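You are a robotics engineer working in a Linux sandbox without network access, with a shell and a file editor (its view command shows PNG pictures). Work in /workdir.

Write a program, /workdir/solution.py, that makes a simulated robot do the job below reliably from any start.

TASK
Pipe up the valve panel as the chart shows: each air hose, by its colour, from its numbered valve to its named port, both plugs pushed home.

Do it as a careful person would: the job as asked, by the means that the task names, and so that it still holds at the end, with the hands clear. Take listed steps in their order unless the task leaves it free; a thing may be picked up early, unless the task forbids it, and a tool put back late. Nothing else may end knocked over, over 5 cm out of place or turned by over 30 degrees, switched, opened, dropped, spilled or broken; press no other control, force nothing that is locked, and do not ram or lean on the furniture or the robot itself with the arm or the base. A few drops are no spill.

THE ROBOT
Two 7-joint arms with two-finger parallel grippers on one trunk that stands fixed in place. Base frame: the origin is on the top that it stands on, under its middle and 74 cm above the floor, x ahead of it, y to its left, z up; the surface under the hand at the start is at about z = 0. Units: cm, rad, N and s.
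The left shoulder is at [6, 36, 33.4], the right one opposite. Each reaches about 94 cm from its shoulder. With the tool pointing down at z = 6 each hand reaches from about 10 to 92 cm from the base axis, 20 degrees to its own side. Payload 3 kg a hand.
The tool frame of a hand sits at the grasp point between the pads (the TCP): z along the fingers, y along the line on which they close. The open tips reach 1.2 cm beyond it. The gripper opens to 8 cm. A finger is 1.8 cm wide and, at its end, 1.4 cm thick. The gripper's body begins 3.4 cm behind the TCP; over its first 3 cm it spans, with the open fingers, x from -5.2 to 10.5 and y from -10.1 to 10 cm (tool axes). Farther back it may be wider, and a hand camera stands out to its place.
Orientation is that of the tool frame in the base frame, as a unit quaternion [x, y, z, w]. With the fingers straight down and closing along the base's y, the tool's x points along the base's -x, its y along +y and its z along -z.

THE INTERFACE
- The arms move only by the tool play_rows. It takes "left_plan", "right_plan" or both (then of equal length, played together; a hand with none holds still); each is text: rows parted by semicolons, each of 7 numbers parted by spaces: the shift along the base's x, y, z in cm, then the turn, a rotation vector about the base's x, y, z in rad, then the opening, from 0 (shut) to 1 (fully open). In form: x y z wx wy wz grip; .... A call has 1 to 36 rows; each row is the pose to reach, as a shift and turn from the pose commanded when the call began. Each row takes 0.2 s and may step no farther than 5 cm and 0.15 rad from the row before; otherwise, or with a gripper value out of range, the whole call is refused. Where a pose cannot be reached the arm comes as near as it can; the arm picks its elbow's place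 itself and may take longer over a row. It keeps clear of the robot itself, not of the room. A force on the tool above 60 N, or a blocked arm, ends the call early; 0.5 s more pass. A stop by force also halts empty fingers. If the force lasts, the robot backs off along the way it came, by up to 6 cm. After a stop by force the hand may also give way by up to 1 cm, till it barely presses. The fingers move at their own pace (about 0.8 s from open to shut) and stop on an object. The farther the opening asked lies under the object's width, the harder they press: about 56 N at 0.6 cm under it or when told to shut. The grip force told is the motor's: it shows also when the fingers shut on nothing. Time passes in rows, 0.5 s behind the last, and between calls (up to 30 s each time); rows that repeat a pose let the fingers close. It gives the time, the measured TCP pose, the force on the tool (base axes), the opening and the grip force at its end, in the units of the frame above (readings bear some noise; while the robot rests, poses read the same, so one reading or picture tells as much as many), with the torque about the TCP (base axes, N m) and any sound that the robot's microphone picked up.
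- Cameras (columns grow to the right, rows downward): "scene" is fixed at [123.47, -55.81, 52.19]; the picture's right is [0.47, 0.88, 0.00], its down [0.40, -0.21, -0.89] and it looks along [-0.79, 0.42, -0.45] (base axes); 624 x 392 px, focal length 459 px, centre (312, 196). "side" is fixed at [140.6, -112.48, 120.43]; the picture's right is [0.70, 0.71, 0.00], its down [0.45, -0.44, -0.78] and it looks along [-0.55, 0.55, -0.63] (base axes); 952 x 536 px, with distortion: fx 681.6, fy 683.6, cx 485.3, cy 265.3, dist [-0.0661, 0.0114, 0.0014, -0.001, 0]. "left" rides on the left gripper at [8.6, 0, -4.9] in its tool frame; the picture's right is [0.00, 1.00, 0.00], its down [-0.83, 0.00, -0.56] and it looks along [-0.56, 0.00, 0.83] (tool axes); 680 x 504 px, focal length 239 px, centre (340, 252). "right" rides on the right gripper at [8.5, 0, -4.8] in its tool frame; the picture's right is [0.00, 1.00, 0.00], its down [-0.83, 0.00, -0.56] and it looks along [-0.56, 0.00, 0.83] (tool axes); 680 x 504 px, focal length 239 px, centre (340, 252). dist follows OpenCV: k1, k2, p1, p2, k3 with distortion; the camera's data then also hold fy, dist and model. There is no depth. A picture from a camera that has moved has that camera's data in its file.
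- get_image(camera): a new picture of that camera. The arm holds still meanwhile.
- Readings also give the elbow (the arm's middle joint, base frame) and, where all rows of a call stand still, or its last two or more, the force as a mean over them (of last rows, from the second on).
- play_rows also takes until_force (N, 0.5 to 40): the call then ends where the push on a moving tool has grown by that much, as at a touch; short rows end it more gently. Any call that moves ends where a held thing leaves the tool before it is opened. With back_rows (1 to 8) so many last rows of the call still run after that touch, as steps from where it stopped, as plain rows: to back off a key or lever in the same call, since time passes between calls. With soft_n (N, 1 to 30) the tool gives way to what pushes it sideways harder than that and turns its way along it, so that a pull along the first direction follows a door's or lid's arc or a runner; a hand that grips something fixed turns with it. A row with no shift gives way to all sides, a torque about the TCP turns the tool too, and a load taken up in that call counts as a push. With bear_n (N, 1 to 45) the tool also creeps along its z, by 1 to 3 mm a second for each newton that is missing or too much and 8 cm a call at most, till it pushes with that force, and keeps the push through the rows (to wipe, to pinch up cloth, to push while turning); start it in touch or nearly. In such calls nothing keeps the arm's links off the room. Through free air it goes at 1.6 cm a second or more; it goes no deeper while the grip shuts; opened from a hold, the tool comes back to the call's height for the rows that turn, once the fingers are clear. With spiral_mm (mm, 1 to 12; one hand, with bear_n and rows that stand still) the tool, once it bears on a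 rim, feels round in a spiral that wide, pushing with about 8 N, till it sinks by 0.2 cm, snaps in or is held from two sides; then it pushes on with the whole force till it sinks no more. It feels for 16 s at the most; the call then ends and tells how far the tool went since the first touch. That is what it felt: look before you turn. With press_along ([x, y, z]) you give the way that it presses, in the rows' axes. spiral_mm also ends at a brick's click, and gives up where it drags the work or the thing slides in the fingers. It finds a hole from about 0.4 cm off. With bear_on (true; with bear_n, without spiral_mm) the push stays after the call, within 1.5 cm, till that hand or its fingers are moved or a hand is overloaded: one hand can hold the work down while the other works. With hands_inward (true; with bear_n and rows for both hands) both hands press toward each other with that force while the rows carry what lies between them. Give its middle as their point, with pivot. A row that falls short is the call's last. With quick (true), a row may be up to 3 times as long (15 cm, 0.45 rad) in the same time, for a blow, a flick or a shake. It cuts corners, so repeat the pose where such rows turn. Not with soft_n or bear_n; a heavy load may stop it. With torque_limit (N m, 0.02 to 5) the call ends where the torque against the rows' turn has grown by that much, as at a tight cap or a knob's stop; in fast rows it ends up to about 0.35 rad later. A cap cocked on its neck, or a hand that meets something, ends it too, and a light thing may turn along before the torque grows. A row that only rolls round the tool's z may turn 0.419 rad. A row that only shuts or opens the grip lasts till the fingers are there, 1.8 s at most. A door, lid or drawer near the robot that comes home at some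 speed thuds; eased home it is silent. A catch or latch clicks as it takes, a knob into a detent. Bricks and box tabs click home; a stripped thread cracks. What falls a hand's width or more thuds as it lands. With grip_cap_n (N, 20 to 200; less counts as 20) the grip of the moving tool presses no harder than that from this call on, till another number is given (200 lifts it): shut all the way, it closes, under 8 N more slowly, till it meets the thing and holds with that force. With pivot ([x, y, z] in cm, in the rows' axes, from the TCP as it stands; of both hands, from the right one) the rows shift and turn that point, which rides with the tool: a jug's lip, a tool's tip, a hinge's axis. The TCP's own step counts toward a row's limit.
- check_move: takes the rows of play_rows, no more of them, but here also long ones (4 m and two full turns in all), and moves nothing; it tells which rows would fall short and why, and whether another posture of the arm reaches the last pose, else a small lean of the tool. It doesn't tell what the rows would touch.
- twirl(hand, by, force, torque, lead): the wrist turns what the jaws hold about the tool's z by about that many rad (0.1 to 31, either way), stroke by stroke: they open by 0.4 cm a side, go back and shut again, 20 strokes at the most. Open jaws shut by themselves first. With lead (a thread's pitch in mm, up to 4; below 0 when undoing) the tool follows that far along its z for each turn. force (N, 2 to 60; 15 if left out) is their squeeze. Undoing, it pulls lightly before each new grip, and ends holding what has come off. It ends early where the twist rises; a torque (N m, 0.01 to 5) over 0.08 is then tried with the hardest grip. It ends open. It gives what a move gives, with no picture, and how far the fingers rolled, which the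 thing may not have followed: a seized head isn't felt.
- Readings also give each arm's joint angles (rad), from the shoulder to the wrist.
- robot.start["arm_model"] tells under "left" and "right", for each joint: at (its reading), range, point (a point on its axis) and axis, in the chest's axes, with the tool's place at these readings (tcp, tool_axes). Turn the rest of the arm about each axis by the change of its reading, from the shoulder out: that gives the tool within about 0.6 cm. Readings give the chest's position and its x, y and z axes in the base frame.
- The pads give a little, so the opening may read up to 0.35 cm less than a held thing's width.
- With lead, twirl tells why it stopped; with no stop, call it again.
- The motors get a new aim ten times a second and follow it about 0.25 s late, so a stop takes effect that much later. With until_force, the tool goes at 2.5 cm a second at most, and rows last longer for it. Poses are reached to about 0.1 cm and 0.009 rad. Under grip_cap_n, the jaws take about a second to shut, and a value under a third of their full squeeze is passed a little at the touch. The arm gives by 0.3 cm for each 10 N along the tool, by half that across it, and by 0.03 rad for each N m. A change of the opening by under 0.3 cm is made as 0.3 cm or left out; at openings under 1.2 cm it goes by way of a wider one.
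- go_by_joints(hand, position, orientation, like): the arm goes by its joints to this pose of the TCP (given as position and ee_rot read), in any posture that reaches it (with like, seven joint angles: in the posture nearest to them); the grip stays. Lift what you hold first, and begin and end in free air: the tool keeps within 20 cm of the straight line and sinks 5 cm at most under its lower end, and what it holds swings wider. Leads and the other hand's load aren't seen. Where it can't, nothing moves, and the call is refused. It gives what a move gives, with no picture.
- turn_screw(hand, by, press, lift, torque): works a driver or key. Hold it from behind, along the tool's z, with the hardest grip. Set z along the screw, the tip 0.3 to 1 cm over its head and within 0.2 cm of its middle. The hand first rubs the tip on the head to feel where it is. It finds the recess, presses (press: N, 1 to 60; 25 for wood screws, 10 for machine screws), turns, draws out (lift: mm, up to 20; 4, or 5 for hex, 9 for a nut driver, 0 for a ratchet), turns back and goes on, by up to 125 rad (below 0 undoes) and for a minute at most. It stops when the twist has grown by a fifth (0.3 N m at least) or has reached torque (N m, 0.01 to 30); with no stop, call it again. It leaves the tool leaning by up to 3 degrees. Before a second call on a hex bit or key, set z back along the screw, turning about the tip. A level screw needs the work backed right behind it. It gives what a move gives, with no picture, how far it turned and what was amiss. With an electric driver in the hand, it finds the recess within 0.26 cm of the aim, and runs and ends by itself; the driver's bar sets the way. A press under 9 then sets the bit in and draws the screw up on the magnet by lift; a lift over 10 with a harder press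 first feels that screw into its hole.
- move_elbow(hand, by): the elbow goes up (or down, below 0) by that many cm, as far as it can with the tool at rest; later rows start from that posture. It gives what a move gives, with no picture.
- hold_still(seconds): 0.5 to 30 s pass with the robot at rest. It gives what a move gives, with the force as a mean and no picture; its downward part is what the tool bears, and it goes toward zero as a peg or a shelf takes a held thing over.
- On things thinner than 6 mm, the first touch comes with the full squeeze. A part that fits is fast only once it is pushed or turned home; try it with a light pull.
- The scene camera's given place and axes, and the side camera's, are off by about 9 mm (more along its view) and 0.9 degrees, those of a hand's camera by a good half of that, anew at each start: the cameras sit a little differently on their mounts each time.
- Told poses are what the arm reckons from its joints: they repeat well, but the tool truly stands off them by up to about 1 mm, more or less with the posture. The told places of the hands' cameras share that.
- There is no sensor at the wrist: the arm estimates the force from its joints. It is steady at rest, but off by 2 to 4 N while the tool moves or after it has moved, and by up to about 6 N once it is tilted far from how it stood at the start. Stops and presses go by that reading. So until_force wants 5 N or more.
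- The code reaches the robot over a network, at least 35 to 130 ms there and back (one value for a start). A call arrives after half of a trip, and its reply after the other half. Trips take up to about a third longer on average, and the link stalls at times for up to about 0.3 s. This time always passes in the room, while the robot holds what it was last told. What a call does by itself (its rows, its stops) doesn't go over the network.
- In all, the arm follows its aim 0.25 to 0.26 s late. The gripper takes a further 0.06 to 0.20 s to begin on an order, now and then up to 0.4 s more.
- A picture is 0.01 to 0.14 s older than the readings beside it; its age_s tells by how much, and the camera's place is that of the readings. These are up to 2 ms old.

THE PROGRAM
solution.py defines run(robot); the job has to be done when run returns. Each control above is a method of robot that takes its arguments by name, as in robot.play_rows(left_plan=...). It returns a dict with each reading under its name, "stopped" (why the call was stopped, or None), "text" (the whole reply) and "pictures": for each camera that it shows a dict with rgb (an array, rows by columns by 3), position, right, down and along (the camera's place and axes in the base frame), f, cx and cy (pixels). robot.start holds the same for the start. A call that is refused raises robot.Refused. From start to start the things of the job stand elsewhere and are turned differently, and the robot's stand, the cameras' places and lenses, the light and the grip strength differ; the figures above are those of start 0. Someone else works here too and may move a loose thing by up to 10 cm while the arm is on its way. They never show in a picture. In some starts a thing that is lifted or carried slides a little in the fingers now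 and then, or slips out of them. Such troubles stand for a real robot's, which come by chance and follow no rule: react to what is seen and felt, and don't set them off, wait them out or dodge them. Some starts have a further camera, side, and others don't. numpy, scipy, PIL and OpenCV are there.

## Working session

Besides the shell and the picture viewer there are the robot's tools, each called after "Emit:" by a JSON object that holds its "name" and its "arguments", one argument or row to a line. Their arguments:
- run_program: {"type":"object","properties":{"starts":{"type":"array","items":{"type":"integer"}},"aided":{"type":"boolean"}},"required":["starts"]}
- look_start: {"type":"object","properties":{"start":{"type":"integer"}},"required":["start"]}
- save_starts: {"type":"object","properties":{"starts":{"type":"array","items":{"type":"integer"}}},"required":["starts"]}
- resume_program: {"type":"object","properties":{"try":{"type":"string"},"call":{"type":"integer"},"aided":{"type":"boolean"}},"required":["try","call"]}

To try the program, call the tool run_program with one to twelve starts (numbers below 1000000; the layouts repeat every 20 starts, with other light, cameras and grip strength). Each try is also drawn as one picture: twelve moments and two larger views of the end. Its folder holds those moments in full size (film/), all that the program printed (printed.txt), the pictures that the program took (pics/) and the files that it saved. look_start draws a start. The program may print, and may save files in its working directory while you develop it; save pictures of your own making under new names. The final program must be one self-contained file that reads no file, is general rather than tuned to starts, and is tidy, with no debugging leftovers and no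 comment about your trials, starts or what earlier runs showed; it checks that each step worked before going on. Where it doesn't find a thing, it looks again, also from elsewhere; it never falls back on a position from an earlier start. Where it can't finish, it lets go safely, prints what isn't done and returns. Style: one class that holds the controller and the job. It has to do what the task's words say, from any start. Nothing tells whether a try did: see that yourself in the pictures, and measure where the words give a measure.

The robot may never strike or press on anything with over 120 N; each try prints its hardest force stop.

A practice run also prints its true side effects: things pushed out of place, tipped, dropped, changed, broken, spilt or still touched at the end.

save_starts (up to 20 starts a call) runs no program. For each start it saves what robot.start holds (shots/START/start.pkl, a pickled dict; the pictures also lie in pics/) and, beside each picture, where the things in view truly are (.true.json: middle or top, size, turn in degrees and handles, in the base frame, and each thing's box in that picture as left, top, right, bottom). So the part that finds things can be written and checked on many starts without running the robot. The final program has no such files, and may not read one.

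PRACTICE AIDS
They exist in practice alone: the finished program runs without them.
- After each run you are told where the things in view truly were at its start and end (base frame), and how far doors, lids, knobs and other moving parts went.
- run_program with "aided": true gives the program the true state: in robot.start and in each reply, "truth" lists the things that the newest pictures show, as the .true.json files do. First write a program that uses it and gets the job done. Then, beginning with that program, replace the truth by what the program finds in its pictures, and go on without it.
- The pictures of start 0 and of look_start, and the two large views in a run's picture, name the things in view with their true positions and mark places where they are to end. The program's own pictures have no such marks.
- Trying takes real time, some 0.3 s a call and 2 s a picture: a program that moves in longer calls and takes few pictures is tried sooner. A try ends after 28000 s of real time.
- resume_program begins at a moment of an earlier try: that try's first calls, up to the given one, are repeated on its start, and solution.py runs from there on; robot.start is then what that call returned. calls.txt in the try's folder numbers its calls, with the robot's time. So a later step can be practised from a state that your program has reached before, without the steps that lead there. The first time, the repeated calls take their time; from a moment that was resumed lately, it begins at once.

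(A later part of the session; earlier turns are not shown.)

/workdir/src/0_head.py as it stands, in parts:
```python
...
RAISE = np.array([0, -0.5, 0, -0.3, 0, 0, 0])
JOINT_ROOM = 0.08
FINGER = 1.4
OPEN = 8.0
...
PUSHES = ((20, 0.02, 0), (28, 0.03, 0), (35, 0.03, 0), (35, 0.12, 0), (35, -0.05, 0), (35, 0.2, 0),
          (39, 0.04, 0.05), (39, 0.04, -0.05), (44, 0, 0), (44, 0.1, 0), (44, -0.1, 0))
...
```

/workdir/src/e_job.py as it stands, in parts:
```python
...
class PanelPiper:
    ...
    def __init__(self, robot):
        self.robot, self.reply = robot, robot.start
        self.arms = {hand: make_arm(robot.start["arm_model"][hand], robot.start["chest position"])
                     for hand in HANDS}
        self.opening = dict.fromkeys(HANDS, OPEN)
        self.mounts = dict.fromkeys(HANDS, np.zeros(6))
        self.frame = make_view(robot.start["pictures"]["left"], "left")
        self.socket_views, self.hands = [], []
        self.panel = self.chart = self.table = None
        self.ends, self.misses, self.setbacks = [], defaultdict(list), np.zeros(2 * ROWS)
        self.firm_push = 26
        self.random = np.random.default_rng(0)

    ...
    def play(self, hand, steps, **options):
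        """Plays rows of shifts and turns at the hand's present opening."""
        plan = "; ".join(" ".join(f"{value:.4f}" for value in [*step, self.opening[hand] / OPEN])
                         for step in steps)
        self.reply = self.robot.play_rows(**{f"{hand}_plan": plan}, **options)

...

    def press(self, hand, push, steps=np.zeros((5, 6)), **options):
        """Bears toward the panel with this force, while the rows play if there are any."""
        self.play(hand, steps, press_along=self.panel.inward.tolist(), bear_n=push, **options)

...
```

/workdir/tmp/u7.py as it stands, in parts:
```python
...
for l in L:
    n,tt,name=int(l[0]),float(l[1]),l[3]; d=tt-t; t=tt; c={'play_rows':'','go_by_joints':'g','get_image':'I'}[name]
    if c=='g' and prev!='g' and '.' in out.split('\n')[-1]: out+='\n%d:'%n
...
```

```bash
cd /workdir && python3 - <<'E'
p='src/e_job.py'; s=open(p).read()
def rep(a,b):
    global s
    assert s.count(a)==1,(s.count(a),a)
    s=s.replace(a,b)
rep('steps=np.zeros((5, 6))','steps=STILL')
rep('self.firm_push = 26','self.firm_push = PUSHES[0][0]')
rep('"""Bears toward the panel with this force, while the rows play if there are any."""','"""Bears toward the panel with this force while the rows play."""')
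open(p,'w').write(s)
p='src/0_head.py'; s=open(p).read()
rep('JOINT_ROOM = 0.08\n','STILL = np.zeros((5, 6))\nJOINT_ROOM = 0.08\n')
open(p,'w').write(s)
E
python3 final.py; cp -r src tmp/src_v6; cp solution.py tmp/final_v6.py; grep -n -E "note|print|open\(|truth" solution.py; python3 -m pyflakes solution.py 2>&1 | head; cat src/c_hoses.py src/c_tchart.py; python3 tmp/s.py 024_start222 | grep -E "bla10|red7" | cut -c1-220
```

```text
unused __init__
1482:            print(f"Not plugged in: {self.unfinished()} ({trouble}).")
python3.13: No module named pyflakes
# ---------------------------------------------------------------- the hoses


def hue_and_chroma(colours):
    red, green, blue = np.moveaxis(colours, -1, 0)
    a, b = red - (green + blue) / 2, 0.866 * (green - blue)
    return (np.degrees(np.arctan2(b, a)) + 60) % 360 - 60, np.hypot(a, b)


def split_red_from_orange(hues):
    """The hue midway between red and orange in this light, which shifts both along with yellow."""
    split = max(span(-2, 30, 1), key=lambda hue: sum(
        np.log1p(ramp(abs(hues - hue - peak), 9, 2).sum()) for peak in (-10, 10, 32)))
    for _ in range(6):
        red, orange = hues[abs(hues - split + 9) < 9], hues[abs(hues - split - 9) < 9]
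        if min(len(red), len(orange)) > 100:
            split = (np.median(red) + np.median(orange)) / 2
    return split


def name_hues(hue, split, spare=0):
    """For each colour, which hues belong to it."""
    bands = {"red": (split - 22, split), "orange": (split, split + 20), "yellow": (split + 20, 65),
             "green": (105, 170), "blue": (190, 235)}
    return {colour: ramp(np.minimum(hue - low, high - hue) + spare, -2, 2)
            for colour, (low, high) in bands.items()}


def colour_signs(picture, step, palette):
    """For each colour: how strongly a hose and a plug of it show, and the least that counts as full."""
    balanced = picture / np.median(picture, axis=(0, 1))
    grey = np.uint8(np.clip(100 * balanced.mean(-1), 1, 255))
    near = cv2.morphologyEx(cv2.blur(grey, (3, 3)), cv2.MORPH_CLOSE, disc(1.5 / step))
    ground = cv2.medianBlur(near, 2 * round(4.5 / step) + 1)
    hue, chroma = hue_and_chroma(balanced * 100 / np.maximum(ground, 80)[..., None])
    neutral, smooth = ramp(chroma, 0.2, 0.1), cv2.GaussianBlur(grey, (0, 0), 0.08 / step)
    glow = smooth / ground - 1
    ridge = smooth / cv2.morphologyEx(smooth, cv2.MORPH_OPEN, disc(1.2 / step)) - 1
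    if palette is None:
        contrast = np.quantile(neutral * np.minimum(glow, ridge), 1 - 10 / step ** 2 / grey.size)
        palette = Bag(split=split_red_from_orange(hue[chroma > 0.3]), white=np.clip(contrast, 0.05, 0.33))
    hoses, plugs = name_hues(hue, palette.split), name_hues(hue, palette.split, 4)
    signs = {colour: (hoses[colour] * chroma, plugs[colour] * chroma, 0.33) for colour in hoses}
    white = (neutral * ramp(glow, 0.2 * palette.white - 0.04, 0.55 * palette.white - 0.01)
             * ramp(ridge / palette.white, 0.2, 0.8))
    light = grey / np.maximum(0.5 * ground + 0.5 * np.minimum(near, ground), 70)
    dark = np.float32(neutral * np.minimum(0.7 - light, 0.34))
    black = neutral * cv2.morphologyEx(dark, cv2.MORPH_CLOSE, disc(0.45 / step))
    black = cv2.morphologyEx(black, cv2.MORPH_OPEN, disc(0.21 / step - 1))
    return {**signs, "white": (white, white, 1), "black": (black, black, 0.34)}, palette


def map_table(view, panel, middle, size, step, palette=None):
    """The table from above, as layers of likeness (0 to 1) for each colour."""
    corner = middle - size[0] / 2 * panel.along + size[1] / 2 * panel.inward
    points = lattice(corner, panel.along, -panel.inward, *(span(0, side, step) for side in size))
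    pixels, coarse = project(view, points), cv2.resize(points, (2 * size[0], 2 * size[1]))
    sight = np.min([room_distance(panel, coarse + part * (view.place - coarse))
                    for part in span(0, 0.7, 0.1)], axis=0)
    plates = np.maximum(abs(points[..., 0] - 2) - 4, abs(abs(points[..., 1]) - 36)) < 11
    seen = in_frame(view, pixels) & (cv2.resize(sight, points.shape[1::-1]) > 0.8)
    picture = sample(cv2.GaussianBlur(view.rgb, (0, 0), 0.6), pixels)
    picture[~seen] = np.median(picture[seen], axis=0) if seen.any() else 128
    signs, palette = colour_signs(picture, step, palette)
    layers, plugs = {}, {}
    for colour, (hose, plug, least) in signs.items():
        valid = seen & ~plates if colour == "black" else seen
        full = max(np.quantile(hose * valid, 1 - 2 / (size[0] * size[1])), least)
        layers[colour], plugs[colour] = (ramp(sign * valid, 0.25 * full, 0.8 * full) for sign in (hose, plug))
    others = {colour: np.max([layers[name] for name in layers if name != colour], axis=0)
              * (1 - plugs[colour]) for colour in layers}
    return Bag(corner=corner, axes=np.column_stack([panel.along, -panel.inward]) / step, step=step,
               points=points, layers=layers, plugs=plugs, others=others, seen=seen, palette=palette,
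               eye=view.place, picture=picture)


def read_map(table, layer, points):
    pixels = (points - table.corner) @ table.axes
    return map_coordinates(layer, np.moveaxis(pixels[..., ::-1], -1, 0), order=1, mode="nearest")


def patch(place, heading, lengthwise, crosswise):
    """The points of a level rectangle, laid out about a place and a heading."""
    return lattice(place, level(heading), level(heading + np.pi / 2), lengthwise, crosswise)


def crowding(table, colour, place, heading, long, wide):
    """The area (cm2) that other hoses cover in a rectangle with these half sides."""
    points = patch(place, heading, span(-long, long, 0.2), span(-wide, wide, 0.2))
    return 0.04 * (read_map(table, table.others[colour], points) > 0.6).sum()


def hemmed_in(table, plug):
    """Whether another hose lies where the fingers have to stand beside this plug."""
    middle = plug.place - GRIP_BACK * level(plug.heading)
    return crowding(table, plug.colour, middle, plug.heading, 1.2, 2.6) > 0.15


def centre_on_hose(table, colour, place, heading):
    """The middle of the hose that passes near a place; None if there is none."""
    points = patch(place, heading, span(-0.8, 0.8, 0.2), span(-3, 3, 0.05))
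    profile = np.convolve(read_map(table, table.plugs[colour], points).mean(1),
                          np.hanning(17) / 8, "same")
    return points[profile.argmax()].mean(0) if profile.max() > 0.3 else None


def straddle(table, colour, place, heading, widest=OPEN):
    """Where fingers that close across a heading tread on and take in the least of other hoses."""
    lengthwise, aside = span(-1.1, 1.1, 0.1), span(-6, 6, 0.1)
    points = patch(place, heading, lengthwise, aside)
    own, others = ((ramp(read_map(table, layers[colour], points), 0.3, 0.8)
                    * ramp(abs(lengthwise), 1.2, 0.5)).max(1) for layers in (table.plugs, table.others))
    apart = aside - aside[:, None]
    trodden = ((np.maximum(own, abs(aside) < 0.35) * ramp(abs(apart), 1.2, 0.5)).max(1) ** 2
               + (others * ramp(abs(apart), 1.0, 0.3)).max(1) ** 2)
    strays = abs(np.cumsum(others) - others[aside < 0].sum()) / 6
    costs = 10 * trodden + 10 * strays + 0.2 * abs(aside)
    costs = np.where((aside[:, None] < -1.25) & (aside > 1.25) & (apart < widest + FINGER),
                     costs[:, None] + costs, np.inf)
    low, high = aside[list(np.unravel_index(costs.argmin(), costs.shape))]
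    return Bag(place=place + (low + high) / 2 * level(heading + np.pi / 2),
               opening=high - low - FINGER, cost=costs.min())


def dragged(line, index, steps, swings):
    """How a hose comes to lie if its point at index is carried by each step and turned by each swing."""
    lines = np.tile(line @ [1, 1j, 0], (len(steps), 1))
    for _ in range(4):
        old = lines.copy()
        lines[:, index] += steps @ [1, 1j, 0] / 4
        for k in [*range(index - 1, -1, -1), *range(index + 1, len(line))]:
            last = k + np.sign(index - k)
            link = old[:, k] - old[:, last] + 1e-9
            trailing = np.angle(8 + (old[:, last] - lines[:, last]) / link)
            stiff = np.exp(-((k - index) / 11) ** 2)
            lines[:, k] = lines[:, last] + link * np.exp(1j * (stiff * swings / 4 + (1 - stiff) * trailing))
    return np.stack([lines.real, lines.imag, np.full(lines.shape, line[0, 2])], -1)


def follow(table, gain, place):
    """The smooth line from a place that gathers the most gain: its score and its points."""
    bends, headings = span(-0.5, 0.5, 0.1), np.arange(6) * np.pi / 3
    lines, scores = np.tile(place, (6, 1, 1)), np.zeros(6)
    best, line = 0, lines[0]
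    for _ in range(HOSE_LENGTH + 8):
        headings = (headings[:, None] + bends).ravel()
        lines = np.repeat(lines, len(bends), axis=0)
        ends = lines[:, -1] + np.column_stack([np.cos(headings), np.sin(headings), 0 * headings])
        again = np.linalg.norm(lines - ends[:, None], axis=-1).min(1) < 0.8
        scores = (scores[:, None] - 3 * bends ** 2).ravel() + read_map(table, gain, ends) - again
        order = np.argsort(-scores)
        cells = np.round(np.column_stack([ends[:, :2] * 3, headings * 5])) @ [1e6, 1e3, 1]
        keep = order[np.sort(np.unique(cells[order], return_index=True)[1])[:80]]
        lines = np.concatenate([lines, ends[:, None]], axis=1)[keep]
        headings, scores = headings[keep], scores[keep]
        if scores[0] > best:
            best, line = scores[0], lines[0]
    return best, line


def longest_stretch(table, colour, layer):
    """The longest unbroken run of hose in a layer; it may pass under other hoses."""
    covered = np.maximum(table.others[colour], ~table.seen)
    gain = np.maximum(layer, 0.15 * covered) - 0.25
    gain[[0, -1]] = gain[:, [0, -1]] = -0.25
    _, pieces, sizes, _ = cv2.connectedComponentsWithStats(np.uint8(layer > 0.4))
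    found = [(0, np.empty((0, 3)))]
    for piece in 1 + np.argsort(-sizes[1:, cv2.CC_STAT_AREA])[:3]:
        seed = table.points[pieces == piece][layer[pieces == piece].argmax()]
        if not any((np.linalg.norm(line - seed, axis=1) < 1).any() for _, line in found):
            found.append(follow(table, gain, follow(table, gain, seed)[1][-1]))
    return max(found, key=lambda pair: pair[0])[1]


def gap_cost(table, line, more):
    """How unlikely it is that one stretch of hose goes on as the other; hidden parts count little."""
    open_table = cv2.erode(np.uint8(table.seen), disc(1.2 / table.step))
    seen = read_map(table, open_table, np.linspace(line[-1], more[0], 12)).mean()
    return np.linalg.norm(line[-1] - more[0]) * (0.2 + 0.8 * seen)


def find_hose(table, colour):
    """Points a centimetre apart along the hose of this colour, as far as it shows."""
    layer = cv2.GaussianBlur(table.layers[colour], (0, 0), 0.15 / table.step)
    line = longest_stretch(table, colour, layer)
    while 8 < len(line) < HOSE_LENGTH - 3:
        pixels = np.int32((line - table.corner) @ table.axes)
        cv2.polylines(layer, [pixels], False, 0, round(1.8 / table.step))
        more = longest_stretch(table, colour, layer)
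        if len(more) < 4:
            break
        line, more = min(product((line, line[::-1]), (more, more[::-1])),
                         key=lambda pair: gap_cost(table, *pair))
        gap = round(np.linalg.norm(line[-1] - more[0]))
        if gap_cost(table, line, more) > 6 or len(line) + gap + len(more) > HOSE_LENGTH + 9:
            break
        line = np.vstack([line, np.linspace(line[-1], more[0], gap + 1)[1:-1], more])
    return line


def plug_pattern():
    """Where a plug and its hose's end show their colour from above, and how much that counts."""
    lengthwise, crosswise = span(-4.0, 3.4, 0.15), span(-1.35, 1.35, 0.15)
    ahead, aside = np.meshgrid(lengthwise, abs(crosswise))
    radius = np.interp(ahead, [-2.3, -1.6], [0.33, 0.78])
    shown = ramp(aside - radius, 0.15, -0.15) * ramp(ahead, 0.9, 0.6)
    weight = np.where(ahead < -2.6, 0.6, 1.0) * ~((aside < 0.5) & (ahead > 0.9) & (ahead < 2.3))
    return Bag(lengthwise=lengthwise, crosswise=crosswise, shown=shown,
               weight=weight / np.linalg.norm(weight * shown))


PLUG_PATTERN = plug_pattern()


def fit_plug(table, colour, place, heading):
    """The plug of this colour near a place and heading, with the share of it that fits badly."""
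    pattern, nudges = PLUG_PATTERN, 0.03 * np.eye(3)

    def misfits(values):
        points = patch(np.r_[values[:2], 0], values[2], pattern.lengthwise, pattern.crosswise)
        shown = read_map(table, table.plugs[colour], points)
        covered = read_map(table, table.others[colour], points)
        return (pattern.weight * (shown - pattern.shown) * (1 - 0.4 * covered)).ravel()

    def slopes(values):
        return np.transpose([misfits(values + n) - misfits(values - n) for n in nudges]) / 0.06

    spots = patch(place, heading, span(-2.4, 1.8, 0.6), span(-1, 1, 0.5)).reshape(-1, 3)
    start = min((np.r_[spot[:2], heading + swing] for spot in spots for swing in (-0.3, 0, 0.3)),
                key=lambda values: (misfits(values) ** 2).sum())
    fit = least_squares(misfits, start, slopes, max_nfev=15)
    return Bag(colour=colour, place=np.r_[fit.x[:2], table.corner[2]], heading=fit.x[2],
               pitch=0.0, doubt=2 * fit.cost, eye=table.eye)


def in_depth(plug, again):
    """A plug with its height and pitch, from two sightings that both took it to lie flat."""
    ray = plug.place - plug.eye
    first, second = (np.cross(p.place - p.eye, level(p.heading)) for p in (plug, again))
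    place = plug.eye + ray * (second @ (again.eye - plug.eye)) / (second @ ray)
    axis = unit(np.cross(first, second))
    axis *= np.sign(axis @ level(plug.heading))
    lift, pitch = place[2] - plug.place[2], 0.8 * np.arcsin(axis[2]) + 0.03
    if again.doubt > 0.3 or not -1.2 < lift < 4 or abs(pitch) > 0.5 or lift < 0.2 and abs(pitch) < 0.08:
        return plug
    return Bag(**{**vars(plug), "place": place if lift > 0 else plug.place, "heading": bearing(axis),
                  "pitch": pitch})


# ---------------------------------------------------------------- the chart


def chart_plane(panel):
    """The points of the chart, which leans behind the panel."""
    down = -0.5 * panel.inward - 0.866 * UP
    return lattice(on_table(panel, 30, -12), panel.along, down, span(-28, 28, 0.1),
                   span(-27, -1, 0.1))


def label_plane(panel, socket):
    """The points of the label over a port."""
    return lattice(socket, panel.along, -UP, span(-2.05, 2.05, 0.05), span(-3.8, -1.5, 0.05))


def word_shape(ink):
    """A word's picture cut to its ink and brought to one size, as a unit vector."""
    ink = ramp(ink, np.percentile(ink, 25), np.percentile(ink, 99) + 1e-3)
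    left, top, width, height = cv2.boundingRect(np.uint8(ink > 0.45))
    word = cv2.resize(ink[top:top + max(height, 1), left:left + max(width, 1)], (64, 16))
    word = cv2.GaussianBlur(word, (0, 0), 1.0) - cv2.GaussianBlur(word, (0, 0), 6.0)
    return unit(word.ravel() + 1e-9)


def read_chart(chart_view, label_view, panel):
    """For each colour the numbers of its valve's and its port's socket; None if unsure."""
    sheet = sample(chart_view.rgb, project(chart_view, chart_plane(panel)))
    sheet = np.float32(sheet / np.percentile(sheet, 75, axis=(0, 1)))
    (hue, chroma), grey = hue_and_chroma(sheet), sheet.mean(-1)
    shares = name_hues(hue, split_red_from_orange(hue[chroma > 0.3]))
    masks = {colour: share * chroma > 0.22 for colour, share in shares.items()}
    barred = sum(mask.sum(0) > 3 for mask in masks.values()) >= 4
    barred = barred & (grey[:, [min(4 - barred[::-1].argmax(), -1)]] > 0.6)
    masks["black"] = (grey < 0.45) & (chroma < 0.12)
    middles, spreads = {}, []
    for colour, mask in masks.items():
        mask = cv2.morphologyEx(np.uint8(mask & barred), cv2.MORPH_OPEN, disc(4))
        spots = np.argwhere(mask)[:, ::-1]
        if len(spots) < 600:
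            return None
        ends = [spots[abs(spots[:, 0] - x) < 15].mean(0) for x in np.percentile(spots[:, 0], [1, 99])]
        middles[colour] = np.mean(ends, axis=0)
        spreads.append(ends[1] - ends[0])
    bar, colours = np.median(spreads, axis=0), sorted(middles, key=lambda c: middles[c][1])
    places = np.array([middles[colour] for colour in colours])
    gaps = np.diff(places[:, 1])
    rows = np.r_[0, np.cumsum(np.round(gaps / np.median(gaps)))].astype(int)
    if rows[-1] >= ROWS or len(set(rows)) < len(rows):
        return None
    down, first = np.polyfit(rows, places, 1)
    labels = np.array([word_shape(sample(label_view.rgb, project(
        label_view, label_plane(panel, socket))).mean(-1)) for socket in panel.sockets[ROWS:]])
    best, chart = 0, None
    for white in set(range(rows[-1] - ROWS + 1, ROWS)) - set(rows):
        order = sorted(zip([*rows, white], [*colours, "white"]))
        words = np.array([word_shape(-sample(grey, lattice(
            first + row * down, bar, down, span(0.565, 1.08, 0.004), span(-0.5, 0.5, 0.04))))
            for row, _ in order])
        likeness = words @ labels.T
        valves, ports = linear_sum_assignment(-likeness)
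        fits = likeness[valves, ports]
        if (fits > 0.45).sum() >= ROWS - 1 and fits.sum() > best:
            best = fits.sum()
            chart = {order[valve][1]: (valve, ROWS + port) for valve, port in zip(valves, ports)}
    return chart


110 t225 bla10 (58,8,-1.6)
221 t486 bla10 (58,10,-1.4) r.50 D0.18 cannot follow gap1 D0.21 h1.7 w2.2
457 t1013 red7 (51,31,-1.8) S:r b19 k0 l0.0 c6 (1,-10,0.0) o1.6/1 w0.4
473 t1053 red7 (53,25,-2.2) r.32 h1.4 w2.3
489 t1080 red7 (53,25,-2.2) blk r.32 S:r b15 k0.4 l0.0 c8 (-3,3,0.0) o1.2/60 h1.0 w0.4 !498: the held thing left the tool; the commanded  LOST/STOP@500 w0.00
507 t1110 red7 (53,24,-1.9) blk r.32 S:r b19 k0 l0.0 c8 (-4,0,-0.5) o1.6/1 w0.4
523 t1146 red7 (48,26,-2.0) r.32 w1.5 f0.7 P35/0.2/0 firm 41 1.31 4.25 OK
610 t1368 bla10 (57,8,-0.9) d0.32 l.50 h1.5 w2.3
626 t1395 bla10 (58,9,-0.9) blk l.32 S:l b9 k0 l0.0 c5 (2,4,-0.5) o1.6/1 w0.4
645 t1435 bla10 (59,8,-0.6) d0.19 blk l.32 S:l b9 k0 l0.0 c5 (5,5,0.0) o1.6/1 w0.4
663 t1474 bla10 (60,7,-0.1) l.32 w1.4 f0.3 BEHIND x@707 T72
720 t1604 bla10 (60,5,-0.4) blk l.32 S:l b12 k0.8 l0.0 c8 (2,3,-1.0) o2.4/28 higher higher h0.6 w0.0
768 t1708 bla10 (60,6,-0.4) blk l.32 S:l b15 k-0.4 l0.0 c9 (-1,7,-1.0) o2.3/1 w0.4 snag 0 False inhand
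819 t1835 bla10 (65,20,-1.1) S:l b5 k0 l-0.3 c5 (-12,-6,-1.0) o1.6/1 w0.4
837 t1877 bla10 (55,12,0.1) blk l.32 S:l b9 k0 l-0.0 c4 (-0,7,0.0) o1.7/6 higher w0.4 LOST/STOP@850 w0.49
861 t1922 bla10 (54,13,0.3) d0.16 blk l.32 S:l b7 k0 l0.0 c3 (-3,3,0.0) o2.2/30 higher higher h0.6 w0.0
883 t1961 bla10 (44,36,-2.6) L49 S:l b5 k0 l-0.3 c6 (-5,-9,0.0) o2.0/1 higher higher h0.6 w0.4
909 t2015 bla10 (69,45,3.1) d0.66 L39 S:r b19 k0 l0.6 c13 (-22,-12,-1.5) closeNone
918 t2033 bla10 (22,28,-0.6) d0.30 S:r b0 k0 l0.0 c8 (-11,-16,0.5) o2.4/2 w1.4
936 t2080 bla10 (8,13,0.3) r.32 z0.28 p0.08 cannot follow 5/19:clear-0.3 h0.5 w1.3 f0.7 P35/0.12/0 firm 41 1.56 2.47 OK AGAIN 0 left 0.32 gripped 1.48 -1.15 0.7 pressed -4.78 -41.89 6.9 went -0.03 AGAIN 1 left 0.32 gripp
```

Emit:
{"name": "run_program", "arguments": {
  "starts": [120,121,122,123,124,125,126,127,128,129]
}}

```text
start 120: the program ran to its end; ended at 1680 s after 764 calls; force stops 0; side effects: none; picture: runs/025_start120/film.png
truly, at the start (base frame, cm): blue air hose middle [56.4, -13.7, 0.4]; blue hose plug middle [28.5, -7.1, 1.3], turned 93.0 degrees; blue hose plug middle [85.0, -17.2, 0.7], turned 34.0 degrees; red air hose middle [42.5, -22.4, 0.3]; red hose plug middle [11.4, -16.2, 0.7], turned -160.0 degrees; red hose plug middle [73.6, -28.6, 0.7], turned 165.0 degrees; yellow air hose middle [40.9, 1.5, 0.3]; yellow hose plug middle [9.8, 4.9, 0.7], turned -71.0 degrees; yellow hose plug middle [72.0, -4.1, 0.7], turned -115.0 degrees; green air hose middle [47.1, -19.6, 0.3]; green hose plug middle [15.9, -15.8, 0.7], turned -39.0 degrees; green hose plug middle [77.6, -19.9, 0.7], turned -65.0 degrees; black air hose middle [51.7, -6.0, 0.3]; black hose plug middle [22.8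, 2.5, 0.7], turned 33.0 degrees; black hose plug middle [82.8, -6.5, 0.7], turned -48.0 degrees; white air hose middle [48.2, -23.1, 0.5]
truly, at the end (base frame, cm): blue air hose middle [44.5, -9.4, 1.4]; blue hose plug middle [23.9, 6.0, 4.0], turned 4.0 degrees; blue hose plug middle [65.9, -1.3, 4.0], turned -176.0 degrees; red air hose middle [40.4, -12.0, 1.9]; red hose plug middle [28.0, 5.3, 4.0], turned 51.0 degrees; red hose plug middle [57.6, 0.2, 4.0], turned -101.0 degrees; yellow air hose middle [48.5, -11.5, 2.5]; yellow hose plug middle [32.2, 4.6, 4.0], turned -6.0 degrees; yellow hose plug middle [61.7, -0.5, 4.0], turned 150.0 degrees; green air hose middle [52.9, -12.6, 1.5]; green hose plug middle [36.3, 3.9, 4.0], turned 6.0 degrees; green hose plug middle [74.1, -2.7, 4.0], turned -137.0 degrees; black air hose middle [50.3, -12.9, 1.6]; black hose plug middle [40.4, 3.1, 4.0], turned 14.0 degrees; black hose plug middle [70.0, -2.0, 4.0], turned -155.0 degrees; white air hose middle [60.1, -13.9, 1.9]

start 121: the program ran to its end; ended at 1963 s after 882 calls; force stops 0; side effects: none; picture: runs/025_start121/film.png
truly, at the start (base frame, cm): blue air hose middle [33.5, -12.4, -0.5]; blue hose plug middle [25.5, 18.3, -0.2], turned 132.0 degrees; blue hose plug middle [41.4, -43.1, -0.2], turned -55.0 degrees; red air hose middle [23.7, -12.4, -0.4]; red hose plug middle [10.8, 16.1, -0.2], turned -61.0 degrees; red hose plug middle [34.0, -42.3, -0.2], turned 118.0 degrees; yellow air hose middle [38.9, 2.7, -0.5]; yellow hose plug middle [36.4, 34.3, -0.2], turned -28.0 degrees; yellow hose plug middle [41.4, -28.8, -0.2], turned 163.0 degrees; green air hose middle [23.8, -6.7, -0.4]; green hose plug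 middle [21.1, 24.3, -0.2], turned -158.0 degrees; green hose plug middle [27.5, -37.2, -0.2], turned -173.0 degrees; black air hose middle [33.5, -5.9, -0.4]; black hose plug middle [30.9, 25.3, -0.2], turned -4.0 degrees; black hose plug middle [38.7, -37.1, -0.2], turned -84.0 degrees; white air hose middle [19.4, -5.6, -0.5]
truly, at the end (base frame, cm): blue air hose middle [29.5, 1.6, 0.6]; blue hose plug middle [39.2, 25.5, 3.1], turned 81.0 degrees; blue hose plug middle [43.6, -16.9, 3.1], turned 97.0 degrees; red air hose middle [26.2, 4.7, 1.0]; red hose plug middle [39.6, 21.3, 3.1], turned 80.0 degrees; red hose plug middle [42.7, -8.5, 3.1], turned -85.0 degrees; yellow air hose middle [31.9, 4.4, 1.0]; yellow hose plug middle [40.0, 17.2, 3.1], turned 22.0 degrees; yellow hose plug middle [43.1, -12.7, 3.1], turned 113.0 degrees; green air hose middle [28.8, -6.7, 1.2]; green hose plug middle [40.5, 13.0, 3.1], turned -47.0 degrees; green hose plug middle [44.4, -25.2, 3.1], turned 126.0 degrees; black air hose middle [30.1, -8.5, 0.7]; black hose plug middle [40.9, 8.8, 3.1], turned 63.0 degrees; black hose plug middle [44.0, -21.1, 3.1], turned -85.0 degrees; white air hose middle [33.5, -18.5, 1.5]

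start 122: the program ran to its end; ended at 1762 s after 811 calls; force stops 1, the hardest at 60 N; side effects: none; picture: runs/025_start122/film.png
truly, at the start (base frame, cm): blue air hose middle [35.1, 18.4, 0.4]; blue hose plug middle [45.3, 48.2, 0.6], turned -104.0 degrees; blue hose plug middle [22.5, -10.3, 0.6], turned -113.0 degrees; red air hose middle [22.2, 22.5, 0.3]; red hose plug middle [29.4, 53.4, 0.6], turned 96.0 degrees; red hose plug middle [12.9, -7.6, 0.6], turned 44.0 degrees; yellow air hose middle [37.5, 1.5, 0.3]; yellow hose plug middle [47.3, 31.6, 0.6], turned 48.0 degrees; yellow hose plug middle [27.6, -28.7, 0.6], turned 113.0 degrees; green air hose middle [29.9, 10.2, 0.3]; green hose plug middle [35.4, 41.1, 0.6], turned -30.0 degrees; green hose plug middle [23.8, -20.2, 0.6], turned -24.0 degrees; black air hose middle [37.7, 14.1, 0.7]; black hose plug middle [45.3, 44.4, 0.6], turned 40.0 degrees; black hose plug middle [34.2, -16.8, 0.6], turned 138.0 degrees; white air hose middle [19.9, 10.2, 0.5]
truly, at the end (base frame, cm): blue air hose middle [35.5, 17.5, 1.6]; blue hose plug middle [51.4, 37.4, 3.9], turned 14.0 degrees; blue hose plug middle [43.7, -4.4, 3.9], turned -150.0 degrees; red air hose middle [33.3, 21.4, 1.7]; red hose plug middle [50.7, 33.3, 4.0], turned 149.0 degrees; red hose plug middle [45.2, 3.8, 3.9], turned 138.0 degrees; yellow air hose middle [34.8, 10.6, 1.9]; yellow hose plug middle [49.9, 29.2, 3.9], turned -74.0 degrees; yellow hose plug middle [44.4, -0.3, 3.9], turned -166.0 degrees; green air hose middle [32.4, 8.5, 1.7]; green hose plug middle [49.1, 25.0, 3.9], turned -84.0 degrees; green hose plug middle [42.1, -12.7, 3.9], turned -165.0 degrees; black air hose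 middle [35.7, 13.3, 2.0]; black hose plug middle [48.4, 20.9, 3.9], turned 79.0 degrees; black hose plug middle [42.9, -8.6, 3.9], turned 80.0 degrees; white air hose middle [32.7, 2.2, 1.8]

start 123: the program ran to its end; ended at 2032 s after 937 calls; force stops 0; side effects: none; picture: runs/025_start123/film.png
truly, at the start (base frame, cm): blue air hose middle [29.1, -16.4, -0.2]; blue hose plug middle [25.8, 14.2, 0.1], turned 150.0 degrees; blue hose plug middle [37.8, -46.6, 0.1], turned -12.0 degrees; red air hose middle [18.8, 10.1, -0.3]; red hose plug middle [24.1, 41.1, 0.1], turned 158.0 degrees; red hose plug middle [17.1, -20.9, 0.1], turned 168.0 degrees; yellow air hose middle [36.0, 7.3, -0.2]; yellow hose plug middle [41.4, 38.6, 0.1], turned 50.0 degrees; yellow hose plug middle [28.5, -23.4, 0.1], turned -112.0 degrees; green air hose middle [28.5, 4.3, -0.3]; green hose plug middle [32.5, 35.1, 0.1], turned -31.0 degrees; green hose plug middle [23.4, -26.5, 0.1], turned 159.0 degrees; black air hose middle [38.3, -4.4, -0.2]; black hose plug middle [35.1, 24.0, 0.1], turned -50.0 degrees; black hose plug middle [37.2, -34.0, 0.1], turned -148.0 degrees; white air hose middle [22.5, -6.2, -0.3]
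truly, at the end (base frame, cm): blue air hose middle [31.3, 1.7, 1.6]; blue hose plug middle [44.5, 24.8, 3.3], turned 76.0 degrees; blue hose plug middle [41.0, -17.7, 3.3], turned -98.0 degrees; red air hose middle [28.1, 7.4, 1.6]; red hose plug middle [44.2, 20.6, 3.3], turned 73.0 degrees; red hose plug middle [41.7, -9.3, 3.3], turned -122.0 degrees; yellow air hose middle [33.8, 6.2, 0.9]; yellow hose plug middle [43.8, 16.4, 3.3], turned 73.0 degrees; yellow hose plug middle [41.4, -13.5, 3.3], turned 86.0 degrees; green air hose middle [31.2, -7.9, 0.9]; green hose plug middle [43.5, 12.3, 3.3], turned -75.0 degrees; green hose plug middle [40.3, -26.0, 3.3], turned 88.0 degrees; black air hose middle [35.2, -0.4, 1.0]; black hose plug middle [43.1, 8.1, 3.4], turned -95.0 degrees; black hose plug middle [40.7, -21.9, 3.3], turned -95.0 degrees; white air hose middle [28.3, -17.0, 1.5]

start 124: the program ran to its end; ended at 1960 s after 867 calls; force stops 0; side effects: none; picture: runs/025_start124/film.png
truly, at the start (base frame, cm): blue air hose middle [42.8, -12.0, 0.0]; blue hose plug middle [72.8, -22.4, 0.3], turned 0.0 degrees; blue hose plug middle [12.8, -1.7, 0.3], turned 84.0 degrees; red air hose middle [45.9, 4.5, 0.0]; red hose plug middle [77.3, 1.7, 0.3], turned 70.0 degrees; red hose plug middle [15.1, 11.4, 0.3], turned -35.0 degrees; yellow air hose middle [63.4, -16.7, 0.1]; yellow hose plug middle [91.0, -29.5, 0.3], turned -78.0 degrees; yellow hose plug middle [32.6, -15.3, 0.3], turned -170.0 degrees; green air hose middle [61.1, -5.5, 0.3]; green hose plug middle [90.9, -15.6, 0.3], turned 51.0 degrees; green hose plug middle [31.2, 4.6, 0.3], turned -33.0 degrees; black air hose middle [49.4, -12.8, 0.2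]; black hose plug middle [80.1, -17.9, 0.3], turned -88.0 degrees; black hose plug middle [18.3, -7.7, 0.3], turned 37.0 degrees; white air hose middle [46.4, 0.3, 0.0]
truly, at the end (base frame, cm): blue air hose middle [61.5, -9.6, 1.9]; blue hose plug middle [80.3, -26.5, 3.6], turned 168.0 degrees; blue hose plug middle [38.7, -17.1, 3.6], turned 1.0 degrees; red air hose middle [64.3, -7.8, 1.4]; red hose plug middle [76.2, -25.6, 3.6], turned -12.0 degrees; red hose plug middle [46.9, -19.0, 3.6], turned -12.0 degrees; yellow air hose middle [55.3, -8.0, 1.3]; yellow hose plug middle [72.1, -24.6, 3.6], turned 168.0 degrees; yellow hose plug middle [42.8, -18.0, 3.6], turned 168.0 degrees; green air hose middle [52.8, -6.5, 1.4]; green hose plug middle [68.0, -23.7, 3.6], turned -37.0 degrees; green hose plug middle [30.6, -15.3, 3.6], turned 24.0 degrees; black air hose middle [49.4, -5.2, 1.7]; black hose plug middle [63.9, -22.8, 3.6], turned 168.0 degrees; black hose plug middle [34.6, -16.2, 3.6], turned 167.0 degrees; white air hose middle [44.4, -4.4, 1.5]

start 125: the program ran to its end; ended at 1491 s after 656 calls; force stops 2, the hardest at 60 N; side effects: none; picture: runs/025_start125/film.png
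truly, at the start (base frame, cm): blue air hose middle [39.0, -15.0, -0.4]; blue hose plug middle [7.8, -9.9, -0.1], turned 76.0 degrees; blue hose plug middle [69.9, -21.8, -0.1], turned -106.0 degrees; red air hose middle [50.5, -32.7, -0.4]; red hose plug middle [25.4, -15.7, 0.0], turned -32.0 degrees; red hose plug middle [78.4, -34.3, -0.1], turned -81.0 degrees; yellow air hose middle [54.2, -11.2, -0.4]; yellow hose plug middle [25.4, -1.5, -0.1], turned -20.0 degrees; yellow hose plug middle [83.4, -17.8, -0.1], turned 42.0 degrees; green air hose middle [48.2, -17.2, -0.3]; green hose plug middle [17.3, -10.7, -0.1], turned 177.0 degrees; green hose plug middle [78.9, -24.6, -0.1], turned -126.0 degrees; black air hose middle [42.8, -4.6, -0.4]; black hose plug middle [13.8, 2.7, -0.1], turned -61.0 degrees; black hose plug middle [72.2, -8.7, -0.1], turned -65.0 degrees; white air hose middle [45.0, -23.7, -0.4]
truly, at the end (base frame, cm): blue air hose middle [39.1, -11.9, 1.0]; blue hose plug middle [19.5, 5.1, 3.2], turned 167.0 degrees; blue hose plug middle [61.0, -4.7, 3.2], turned -45.0 degrees; red air hose middle [39.1, -12.9, 1.5]; red hose plug middle [23.6, 4.1, 3.2], turned 28.0 degrees; red hose plug middle [52.8, -2.7, 3.2], turned -174.0 degrees; yellow air hose middle [42.5, -12.7, 0.8]; yellow hose plug middle [27.7, 3.2, 3.2], turned 145.0 degrees; yellow hose plug middle [56.9, -3.7, 3.2], turned -176.0 degrees; green air hose middle [48.5, -15.2, 1.1]; green hose plug middle [31.8, 2.2, 3.2], turned -9.0 degrees; green hose plug middle [69.2, -6.6, 3.2], turned 168.0 degrees; black air hose middle [48.5, -16.0, 1.1]; black hose plug middle [35.9, 1.2, 3.2], turned -15.0 degrees; black hose plug middle [65.0, -5.6, 3.2], turned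 173.0 degrees; white air hose middle [53.0, -15.7, 1.1]

start 126: the program ran to its end; ended at 3240 s after 1540 calls; force stops 0; side effects: none; picture: runs/025_start126/film.png
truly, at the start (base frame, cm): blue air hose middle [50.1, -12.8, 0.3]; blue hose plug middle [19.2, -11.6, 0.6], turned -133.0 degrees; blue hose plug middle [77.7, -25.3, 0.6], turned -51.0 degrees; red air hose middle [36.6, -26.6, 0.2]; red hose plug middle [10.5, -12.0, 0.6], turned -109.0 degrees; red hose plug middle [65.3, -26.9, 0.6], turned -86.0 degrees; yellow air hose middle [37.3, -0.9, 0.2]; yellow hose plug middle [7.3, 9.3, 0.6], turned 4.0 degrees; yellow hose plug middle [67.3, -10.6, 0.6], turned -114.0 degrees; green air hose middle [58.2, -20.6, 0.2]; green hose plug middle [30.8, -12.6, 0.6], turned 70.0 degrees; green hose plug middle [88.1, -16.0, 0.6], turned 64.0 degrees; black air hose middle [55.1, -6.4, 0.4]; black hose plug middle [24.5, 1.3, 0.6], turned -129.0 degrees; black hose plug middle [86.3, -11.4, 0.6], turned 85.0 degrees; white air hose middle [42.1, -6.8, 0.7]
truly, at the end (base frame, cm): blue air hose middle [37.8, -16.3, 1.0]; blue hose plug middle [16.6, -8.2, 0.7], turned -1.0 degrees; blue hose plug middle [60.3, -0.6, 3.8], turned -11.0 degrees; red air hose middle [37.2, -13.3, 1.5]; red hose plug middle [22.5, 6.0, 3.9], turned 131.0 degrees; red hose plug middle [63.8, -27.8, 0.6], turned -30.0 degrees; yellow air hose middle [52.6, -21.0, 1.2]; yellow hose plug middle [42.6, -12.4, 1.7], turned 0.0 degrees; yellow hose plug middle [56.2, 0.1, 3.9], turned -23.0 degrees; green air hose middle [50.5, -14.7, 1.1]; green hose plug middle [30.8, 4.6, 3.9], turned 34.0 degrees; green hose plug middle [79.3, -17.8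, 0.6], turned -48.0 degrees; black air hose middle [50.8, -11.1, 1.1]; black hose plug middle [34.9, 3.9, 3.9], turned 55.0 degrees; black hose plug middle [80.3, -11.3, 0.6], turned -98.0 degrees; white air hose middle [45.7, -21.1, 1.1]
Not plugged in: the blue hose at its valve, the red hose at its port, the yellow hose at its valve, the green hose at its port, the black hose at its port, the white hose at its port, the orange hose at its port (found no way to finish).

start 127: the program ran to its end; ended at 2653 s after 1201 calls; force stops 0; side effects: none; picture: runs/025_start127/film.png
truly, at the start (base frame, cm): blue air hose middle [34.7, -27.2, 0.0]; blue hose plug middle [26.2, 1.1, 0.1], turned -4.0 degrees; blue hose plug middle [42.8, -56.2, 0.1], turned 158.0 degrees; red air hose middle [15.8, -6.8, -0.3]; red hose plug middle [16.0, 21.8, 0.1], turned -45.0 degrees; red hose plug middle [17.0, -36.4, 0.1], turned -1.0 degrees; yellow air hose middle [37.0, -6.3, -0.1]; yellow hose plug middle [37.6, 25.2, 0.1], turned -157.0 degrees; yellow hose plug middle [34.9, -37.8, 0.1], turned -89.0 degrees; green air hose middle [26.1, -15.1, -0.3]; green hose plug middle [21.8, 16.1, 0.1], turned -154.0 degrees; green hose plug middle [29.8, -46.2, 0.1], turned -16.0 degrees; black air hose middle [38.0, -20.0, -0.2]; black hose plug middle [34.2, 11.4, 0.1], turned 14.0 degrees; black hose plug middle [41.2, -51.5, 0.1], turned 173.0 degrees; white air hose middle [24.2, -23.5, -0.3]
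truly, at the end (base frame, cm): blue air hose middle [28.6, -9.0, 1.3]; blue hose plug middle [38.5, 12.8, 3.4], turned 76.0 degrees; blue hose plug middle [43.5, -29.5, 3.3], turned 148.0 degrees; red air hose middle [28.2, -12.0, 1.3]; red hose plug middle [39.0, 8.6, 3.3], turned 24.0 degrees; red hose plug middle [42.5, -21.2, 3.3], turned 109.0 degrees; yellow air hose middle [28.8, -16.6, 2.0]; yellow hose plug middle [39.5, 4.4, 3.4], turned -83.0 degrees; yellow hose plug middle [43.0, -25.4, 3.3], turned -88.0 degrees; green air hose middle [28.7, -20.3, 1.2]; green hose plug middle [40.0, 0.3, 3.3], turned 77.0 degrees; green hose plug middle [44.4, -37.8, 3.3], turned 98.0 degrees; black air hose middle [30.5, -22.5, 1.3]; black hose plug middle [40.5, -3.9, 3.4], turned 97.0 degrees; black hose plug middle [44.0, -33.7, 3.3], turned 154.0 degrees; white air hose middle [30.3, -26.2, 1.4]

start 128: the program ran to its end; ended at 2009 s after 874 calls; force stops 0; side effects: none; picture: runs/025_start128/film.png
truly, at the start (base frame, cm): blue air hose middle [43.4, 5.6, -0.2]; blue hose plug middle [52.6, 35.8, 0.1], turned -18.0 degrees; blue hose plug middle [35.5, -24.9, 0.1], turned 26.0 degrees; red air hose middle [12.7, 7.0, -0.2]; red hose plug middle [25.4, 34.8, 0.1], turned -19.0 degrees; red hose plug middle [0.7, -21.3, 0.1], turned -26.0 degrees; yellow air hose middle [37.9, -0.1, 0.1]; yellow hose plug middle [40.4, 28.1, 0.2], turned -55.0 degrees; yellow hose plug middle [25.1, -28.6, 0.1], turned 83.0 degrees; green air hose middle [19.8, 5.1, -0.2]; green hose plug middle [34.9, 32.3, 0.1], turned 43.0 degrees; green hose plug middle [16.6, -24.0, 0.1], turned -161.0 degrees; black air hose middle [38.1, -1.9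, -0.2]; black hose plug middle [44.7, 29.1, 0.1], turned 60.0 degrees; black hose plug middle [31.4, -32.9, 0.1], turned 129.0 degrees; white air hose middle [23.8, 14.9, -0.1]
truly, at the end (base frame, cm): blue air hose middle [33.4, 10.5, 1.5]; blue hose plug middle [49.6, 27.7, 3.4], turned -57.0 degrees; blue hose plug middle [40.3, -13.9, 3.4], turned -107.0 degrees; red air hose middle [35.4, 5.8, 2.4]; red hose plug middle [48.7, 23.6, 3.4], turned -102.0 degrees; red hose plug middle [42.1, -5.7, 3.5], turned -101.0 degrees; yellow air hose middle [30.7, 9.8, 0.9]; yellow hose plug middle [47.7, 19.5, 3.4], turned -37.0 degrees; yellow hose plug middle [41.2, -9.8, 3.4], turned 121.0 degrees; green air hose middle [29.3, -1.9, 1.3]; green hose plug middle [46.8, 15.4, 3.4], turned -102.0 degrees; green hose plug middle [38.4, -22.1, 3.4], turned 107.0 degrees; black air hose middle [28.1, -2.7, 1.4]; black hose plug middle [39.3, -18.0, 3.4], turned -103.0 degrees; black hose plug middle [45.9, 11.3, 3.4], turned -102.0 degrees; white air hose middle [27.6, -8.5, 1.4]

start 129: the program ran to its end; ended at 2020 s after 911 calls; force stops 1, the hardest at 109 N; side effects: none; picture: runs/025_start129/film.png
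truly, at the start (base frame, cm): blue air hose middle [31.9, 2.5, -0.3]; blue hose plug middle [21.2, 28.0, 0.1], turned -124.0 degrees; blue hose plug middle [36.6, -27.2, 0.1], turned -144.0 degrees; red air hose middle [19.0, -6.8, -0.2]; red hose plug middle [9.2, 23.1, 0.1], turned 83.0 degrees; red hose plug middle [26.3, -36.7, 0.1], turned -5.0 degrees; yellow air hose middle [34.9, -0.6, -0.3]; yellow hose plug middle [34.6, 30.5, 0.1], turned 47.0 degrees; yellow hose plug middle [39.9, -31.0, 0.1], turned -147.0 degrees; green air hose middle [31.9, -19.7, -0.3]; green hose plug middle [24.5, 11.1, 0.1], turned 99.0 degrees; green hose plug middle [39.5, -50.5, 0.1], turned 99.0 degrees; black air hose middle [41.4, -7.4, -0.3]; black hose plug middle [36.6, 23.9, 0.1], turned 161.0 degrees; black hose plug middle [46.3, -38.8, 0.1], turned 97.0 degrees; white air hose middle [21.3, -9.3, -0.3]
truly, at the end (base frame, cm): blue air hose middle [32.4, -1.8, 1.3]; blue hose plug middle [39.9, 22.6, 3.3], turned 98.0 degrees; blue hose plug middle [46.9, -19.4, 3.3], turned -121.0 degrees; red air hose middle [29.1, -1.0, 1.2]; red hose plug middle [40.6, 18.5, 3.3], turned 73.0 degrees; red hose plug middle [45.6, -11.1, 3.3], turned 106.0 degrees; yellow air hose middle [30.7, -0.4, 1.4]; yellow hose plug middle [41.3, 14.3, 3.3], turned 99.0 degrees; yellow hose plug middle [46.3, -15.3, 3.3], turned -169.0 degrees; green air hose middle [32.5, -12.3, 0.7]; green hose plug middle [42.0, 10.2, 3.3], turned 67.0 degrees; green hose plug middle [48.3, -27.7, 3.3], turned -154.0 degrees; black air hose middle [31.9, -10.8, 1.0]; black hose plug middle [42.7, 6.0, 3.3], turned 81.0 degrees; black hose plug middle [47.6, -23.5, 3.3], turned -157.0 degrees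; white air hose middle [33.0, -17.7, 1.7]
```

```bash
cd /workdir; cat tmp/u7.py; ls runs/025_start126; ls runs/025_start126/pics | wc -l; cat runs/025_start129/printed.txt; awk '{print $4}' runs/025_start126/calls.txt | sed 's/play_rows/p/;s/go_by_joints/J/;s/get_image/I/' | tr -d '\n' | fold -w 100
```

```text
import sys
L=[l.split() for l in open(sys.argv[1]+'/calls.txt')]; t=0; out=''; prev=''
for l in L:
    n,tt,name=int(l[0]),float(l[1]),l[3]; d=tt-t; t=tt; c={'play_rows':'','go_by_joints':'g','get_image':'I'}[name]
    if c=='g' and prev!='g' and '.' in out.split('\n')[-1]: out+='\n%d:'%n
    out+= c if c else ' %.1f '%d
    prev=c
print(out.replace('  ',' '))
calls.txt
film
film.png
pics
printed.txt
solution.py
680
ppppIIJJJJIJIJIJJIJIJIJIJJJJJJIJJIJJJIJJIJJIJIJJIJJIJIJIJIJJIJJJIJJJIJJIJJIJJIJJIJJJIJJIJJIJJIJIJIJI
JJJIJJIJJIppppppIJJIJJIJJIJJJpIJJIJJIppppppppppppppppIJJIJJIJJIJJJIJJIJJIJIJJIppppppppppppppIJIJJJpJ
JIppppppppppppppppIJJIJJIppppppppppppppppIJIJJIpIpppppppppppppppppIJJIJJJIpppppppppppIJJIJJJIpIppppp
ppIJIJJJIpppppppppppIJIJJIpppppppppppIJIJpIpIppppppppppppppppppppIJJIJJJJJIppppIJJIJJIJJIJJIJJIJJIJJ
IJJIJJIJJIJJIJJIJIJIppppppppppppppppIJJIJJJJpIJIJIpIppppppppppppppppppppIJJIJJIpppppppppppIJIJJIpIpp
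pppppppppppppppIJJIJJIpIpppppppppppppppppIppIppIJIJpJIpIpppppppppppppppppppIJIJJJJJJJIpppppppppppppp
ppIJJIJJIJIJJIJJIJJIJJIJJIppppppppppppppppIJJIJJIJJIJJJJJIJJIJIpppppppppppIJJIJJJJJIJJIJJIJJIJJIpppp
ppppppppppppIJJIJJJIJJJIJIJIJIJIJJIJJIJJJJJIJIJJIpIpppppppIJJIJJpIpIppppppppppppppppppIJIJJJJJJJIJJI
JJJJIJIJJJJIJJIJIJIJJIJpIJIJIJJIJJIJJJJJIpIppppppppppppppppIJJIJJIpppppppppppIJJIJJIpppppppppppIJIJJ
JJJIJJIJJIJJIJJIJJIJJIJJIJJIJJIJJIJJIJJIJJIJIJIJJIJJIJJIJIJJIppppppppppppppppIJJIJJIJJIJJJJJJIpppppp
pppppIJIJJIpppppppppppIJJIJJIpIpppppppppppppppppIJIJIpppppppppppIJJJIJJIpIpppppppppppppppppIJJIJJIpp
pppppppppIJpIJJIpIpppppppppppppppppIJJIJJIpppppppppppIJJIJJIpppppppppppIJJIJJIpIpppppppppppppppppIJI
JJIpppppppppppIJJIJJIpIpppppppppppppppppIJJIJJJJJJIJJIJJIJJIJJIJJIJJIJJIJJJJIJIJJJJIJIJJIJJIJJIJJIJJ
IJJIJJJJJIJJIJJJJJJIJIJIJIJJIJIJJIJJIJJIJIJJJpJIJIJJJJIJIJJIJJIJJIJIJJIJIJJIJIJJJJJIJJIJJIpppppppppp
pIJJIJJIpppppppppppIJJIJJJJJIJIJIJIJJIJJIJJIJJIJJIJJIJJIpIpppppppppppIJJIJJJJIJJIJIpppppppppppIJIJJJ
JJJJIJIJIJIJIppppppppppppppIJJIJJIJJIJJI
```

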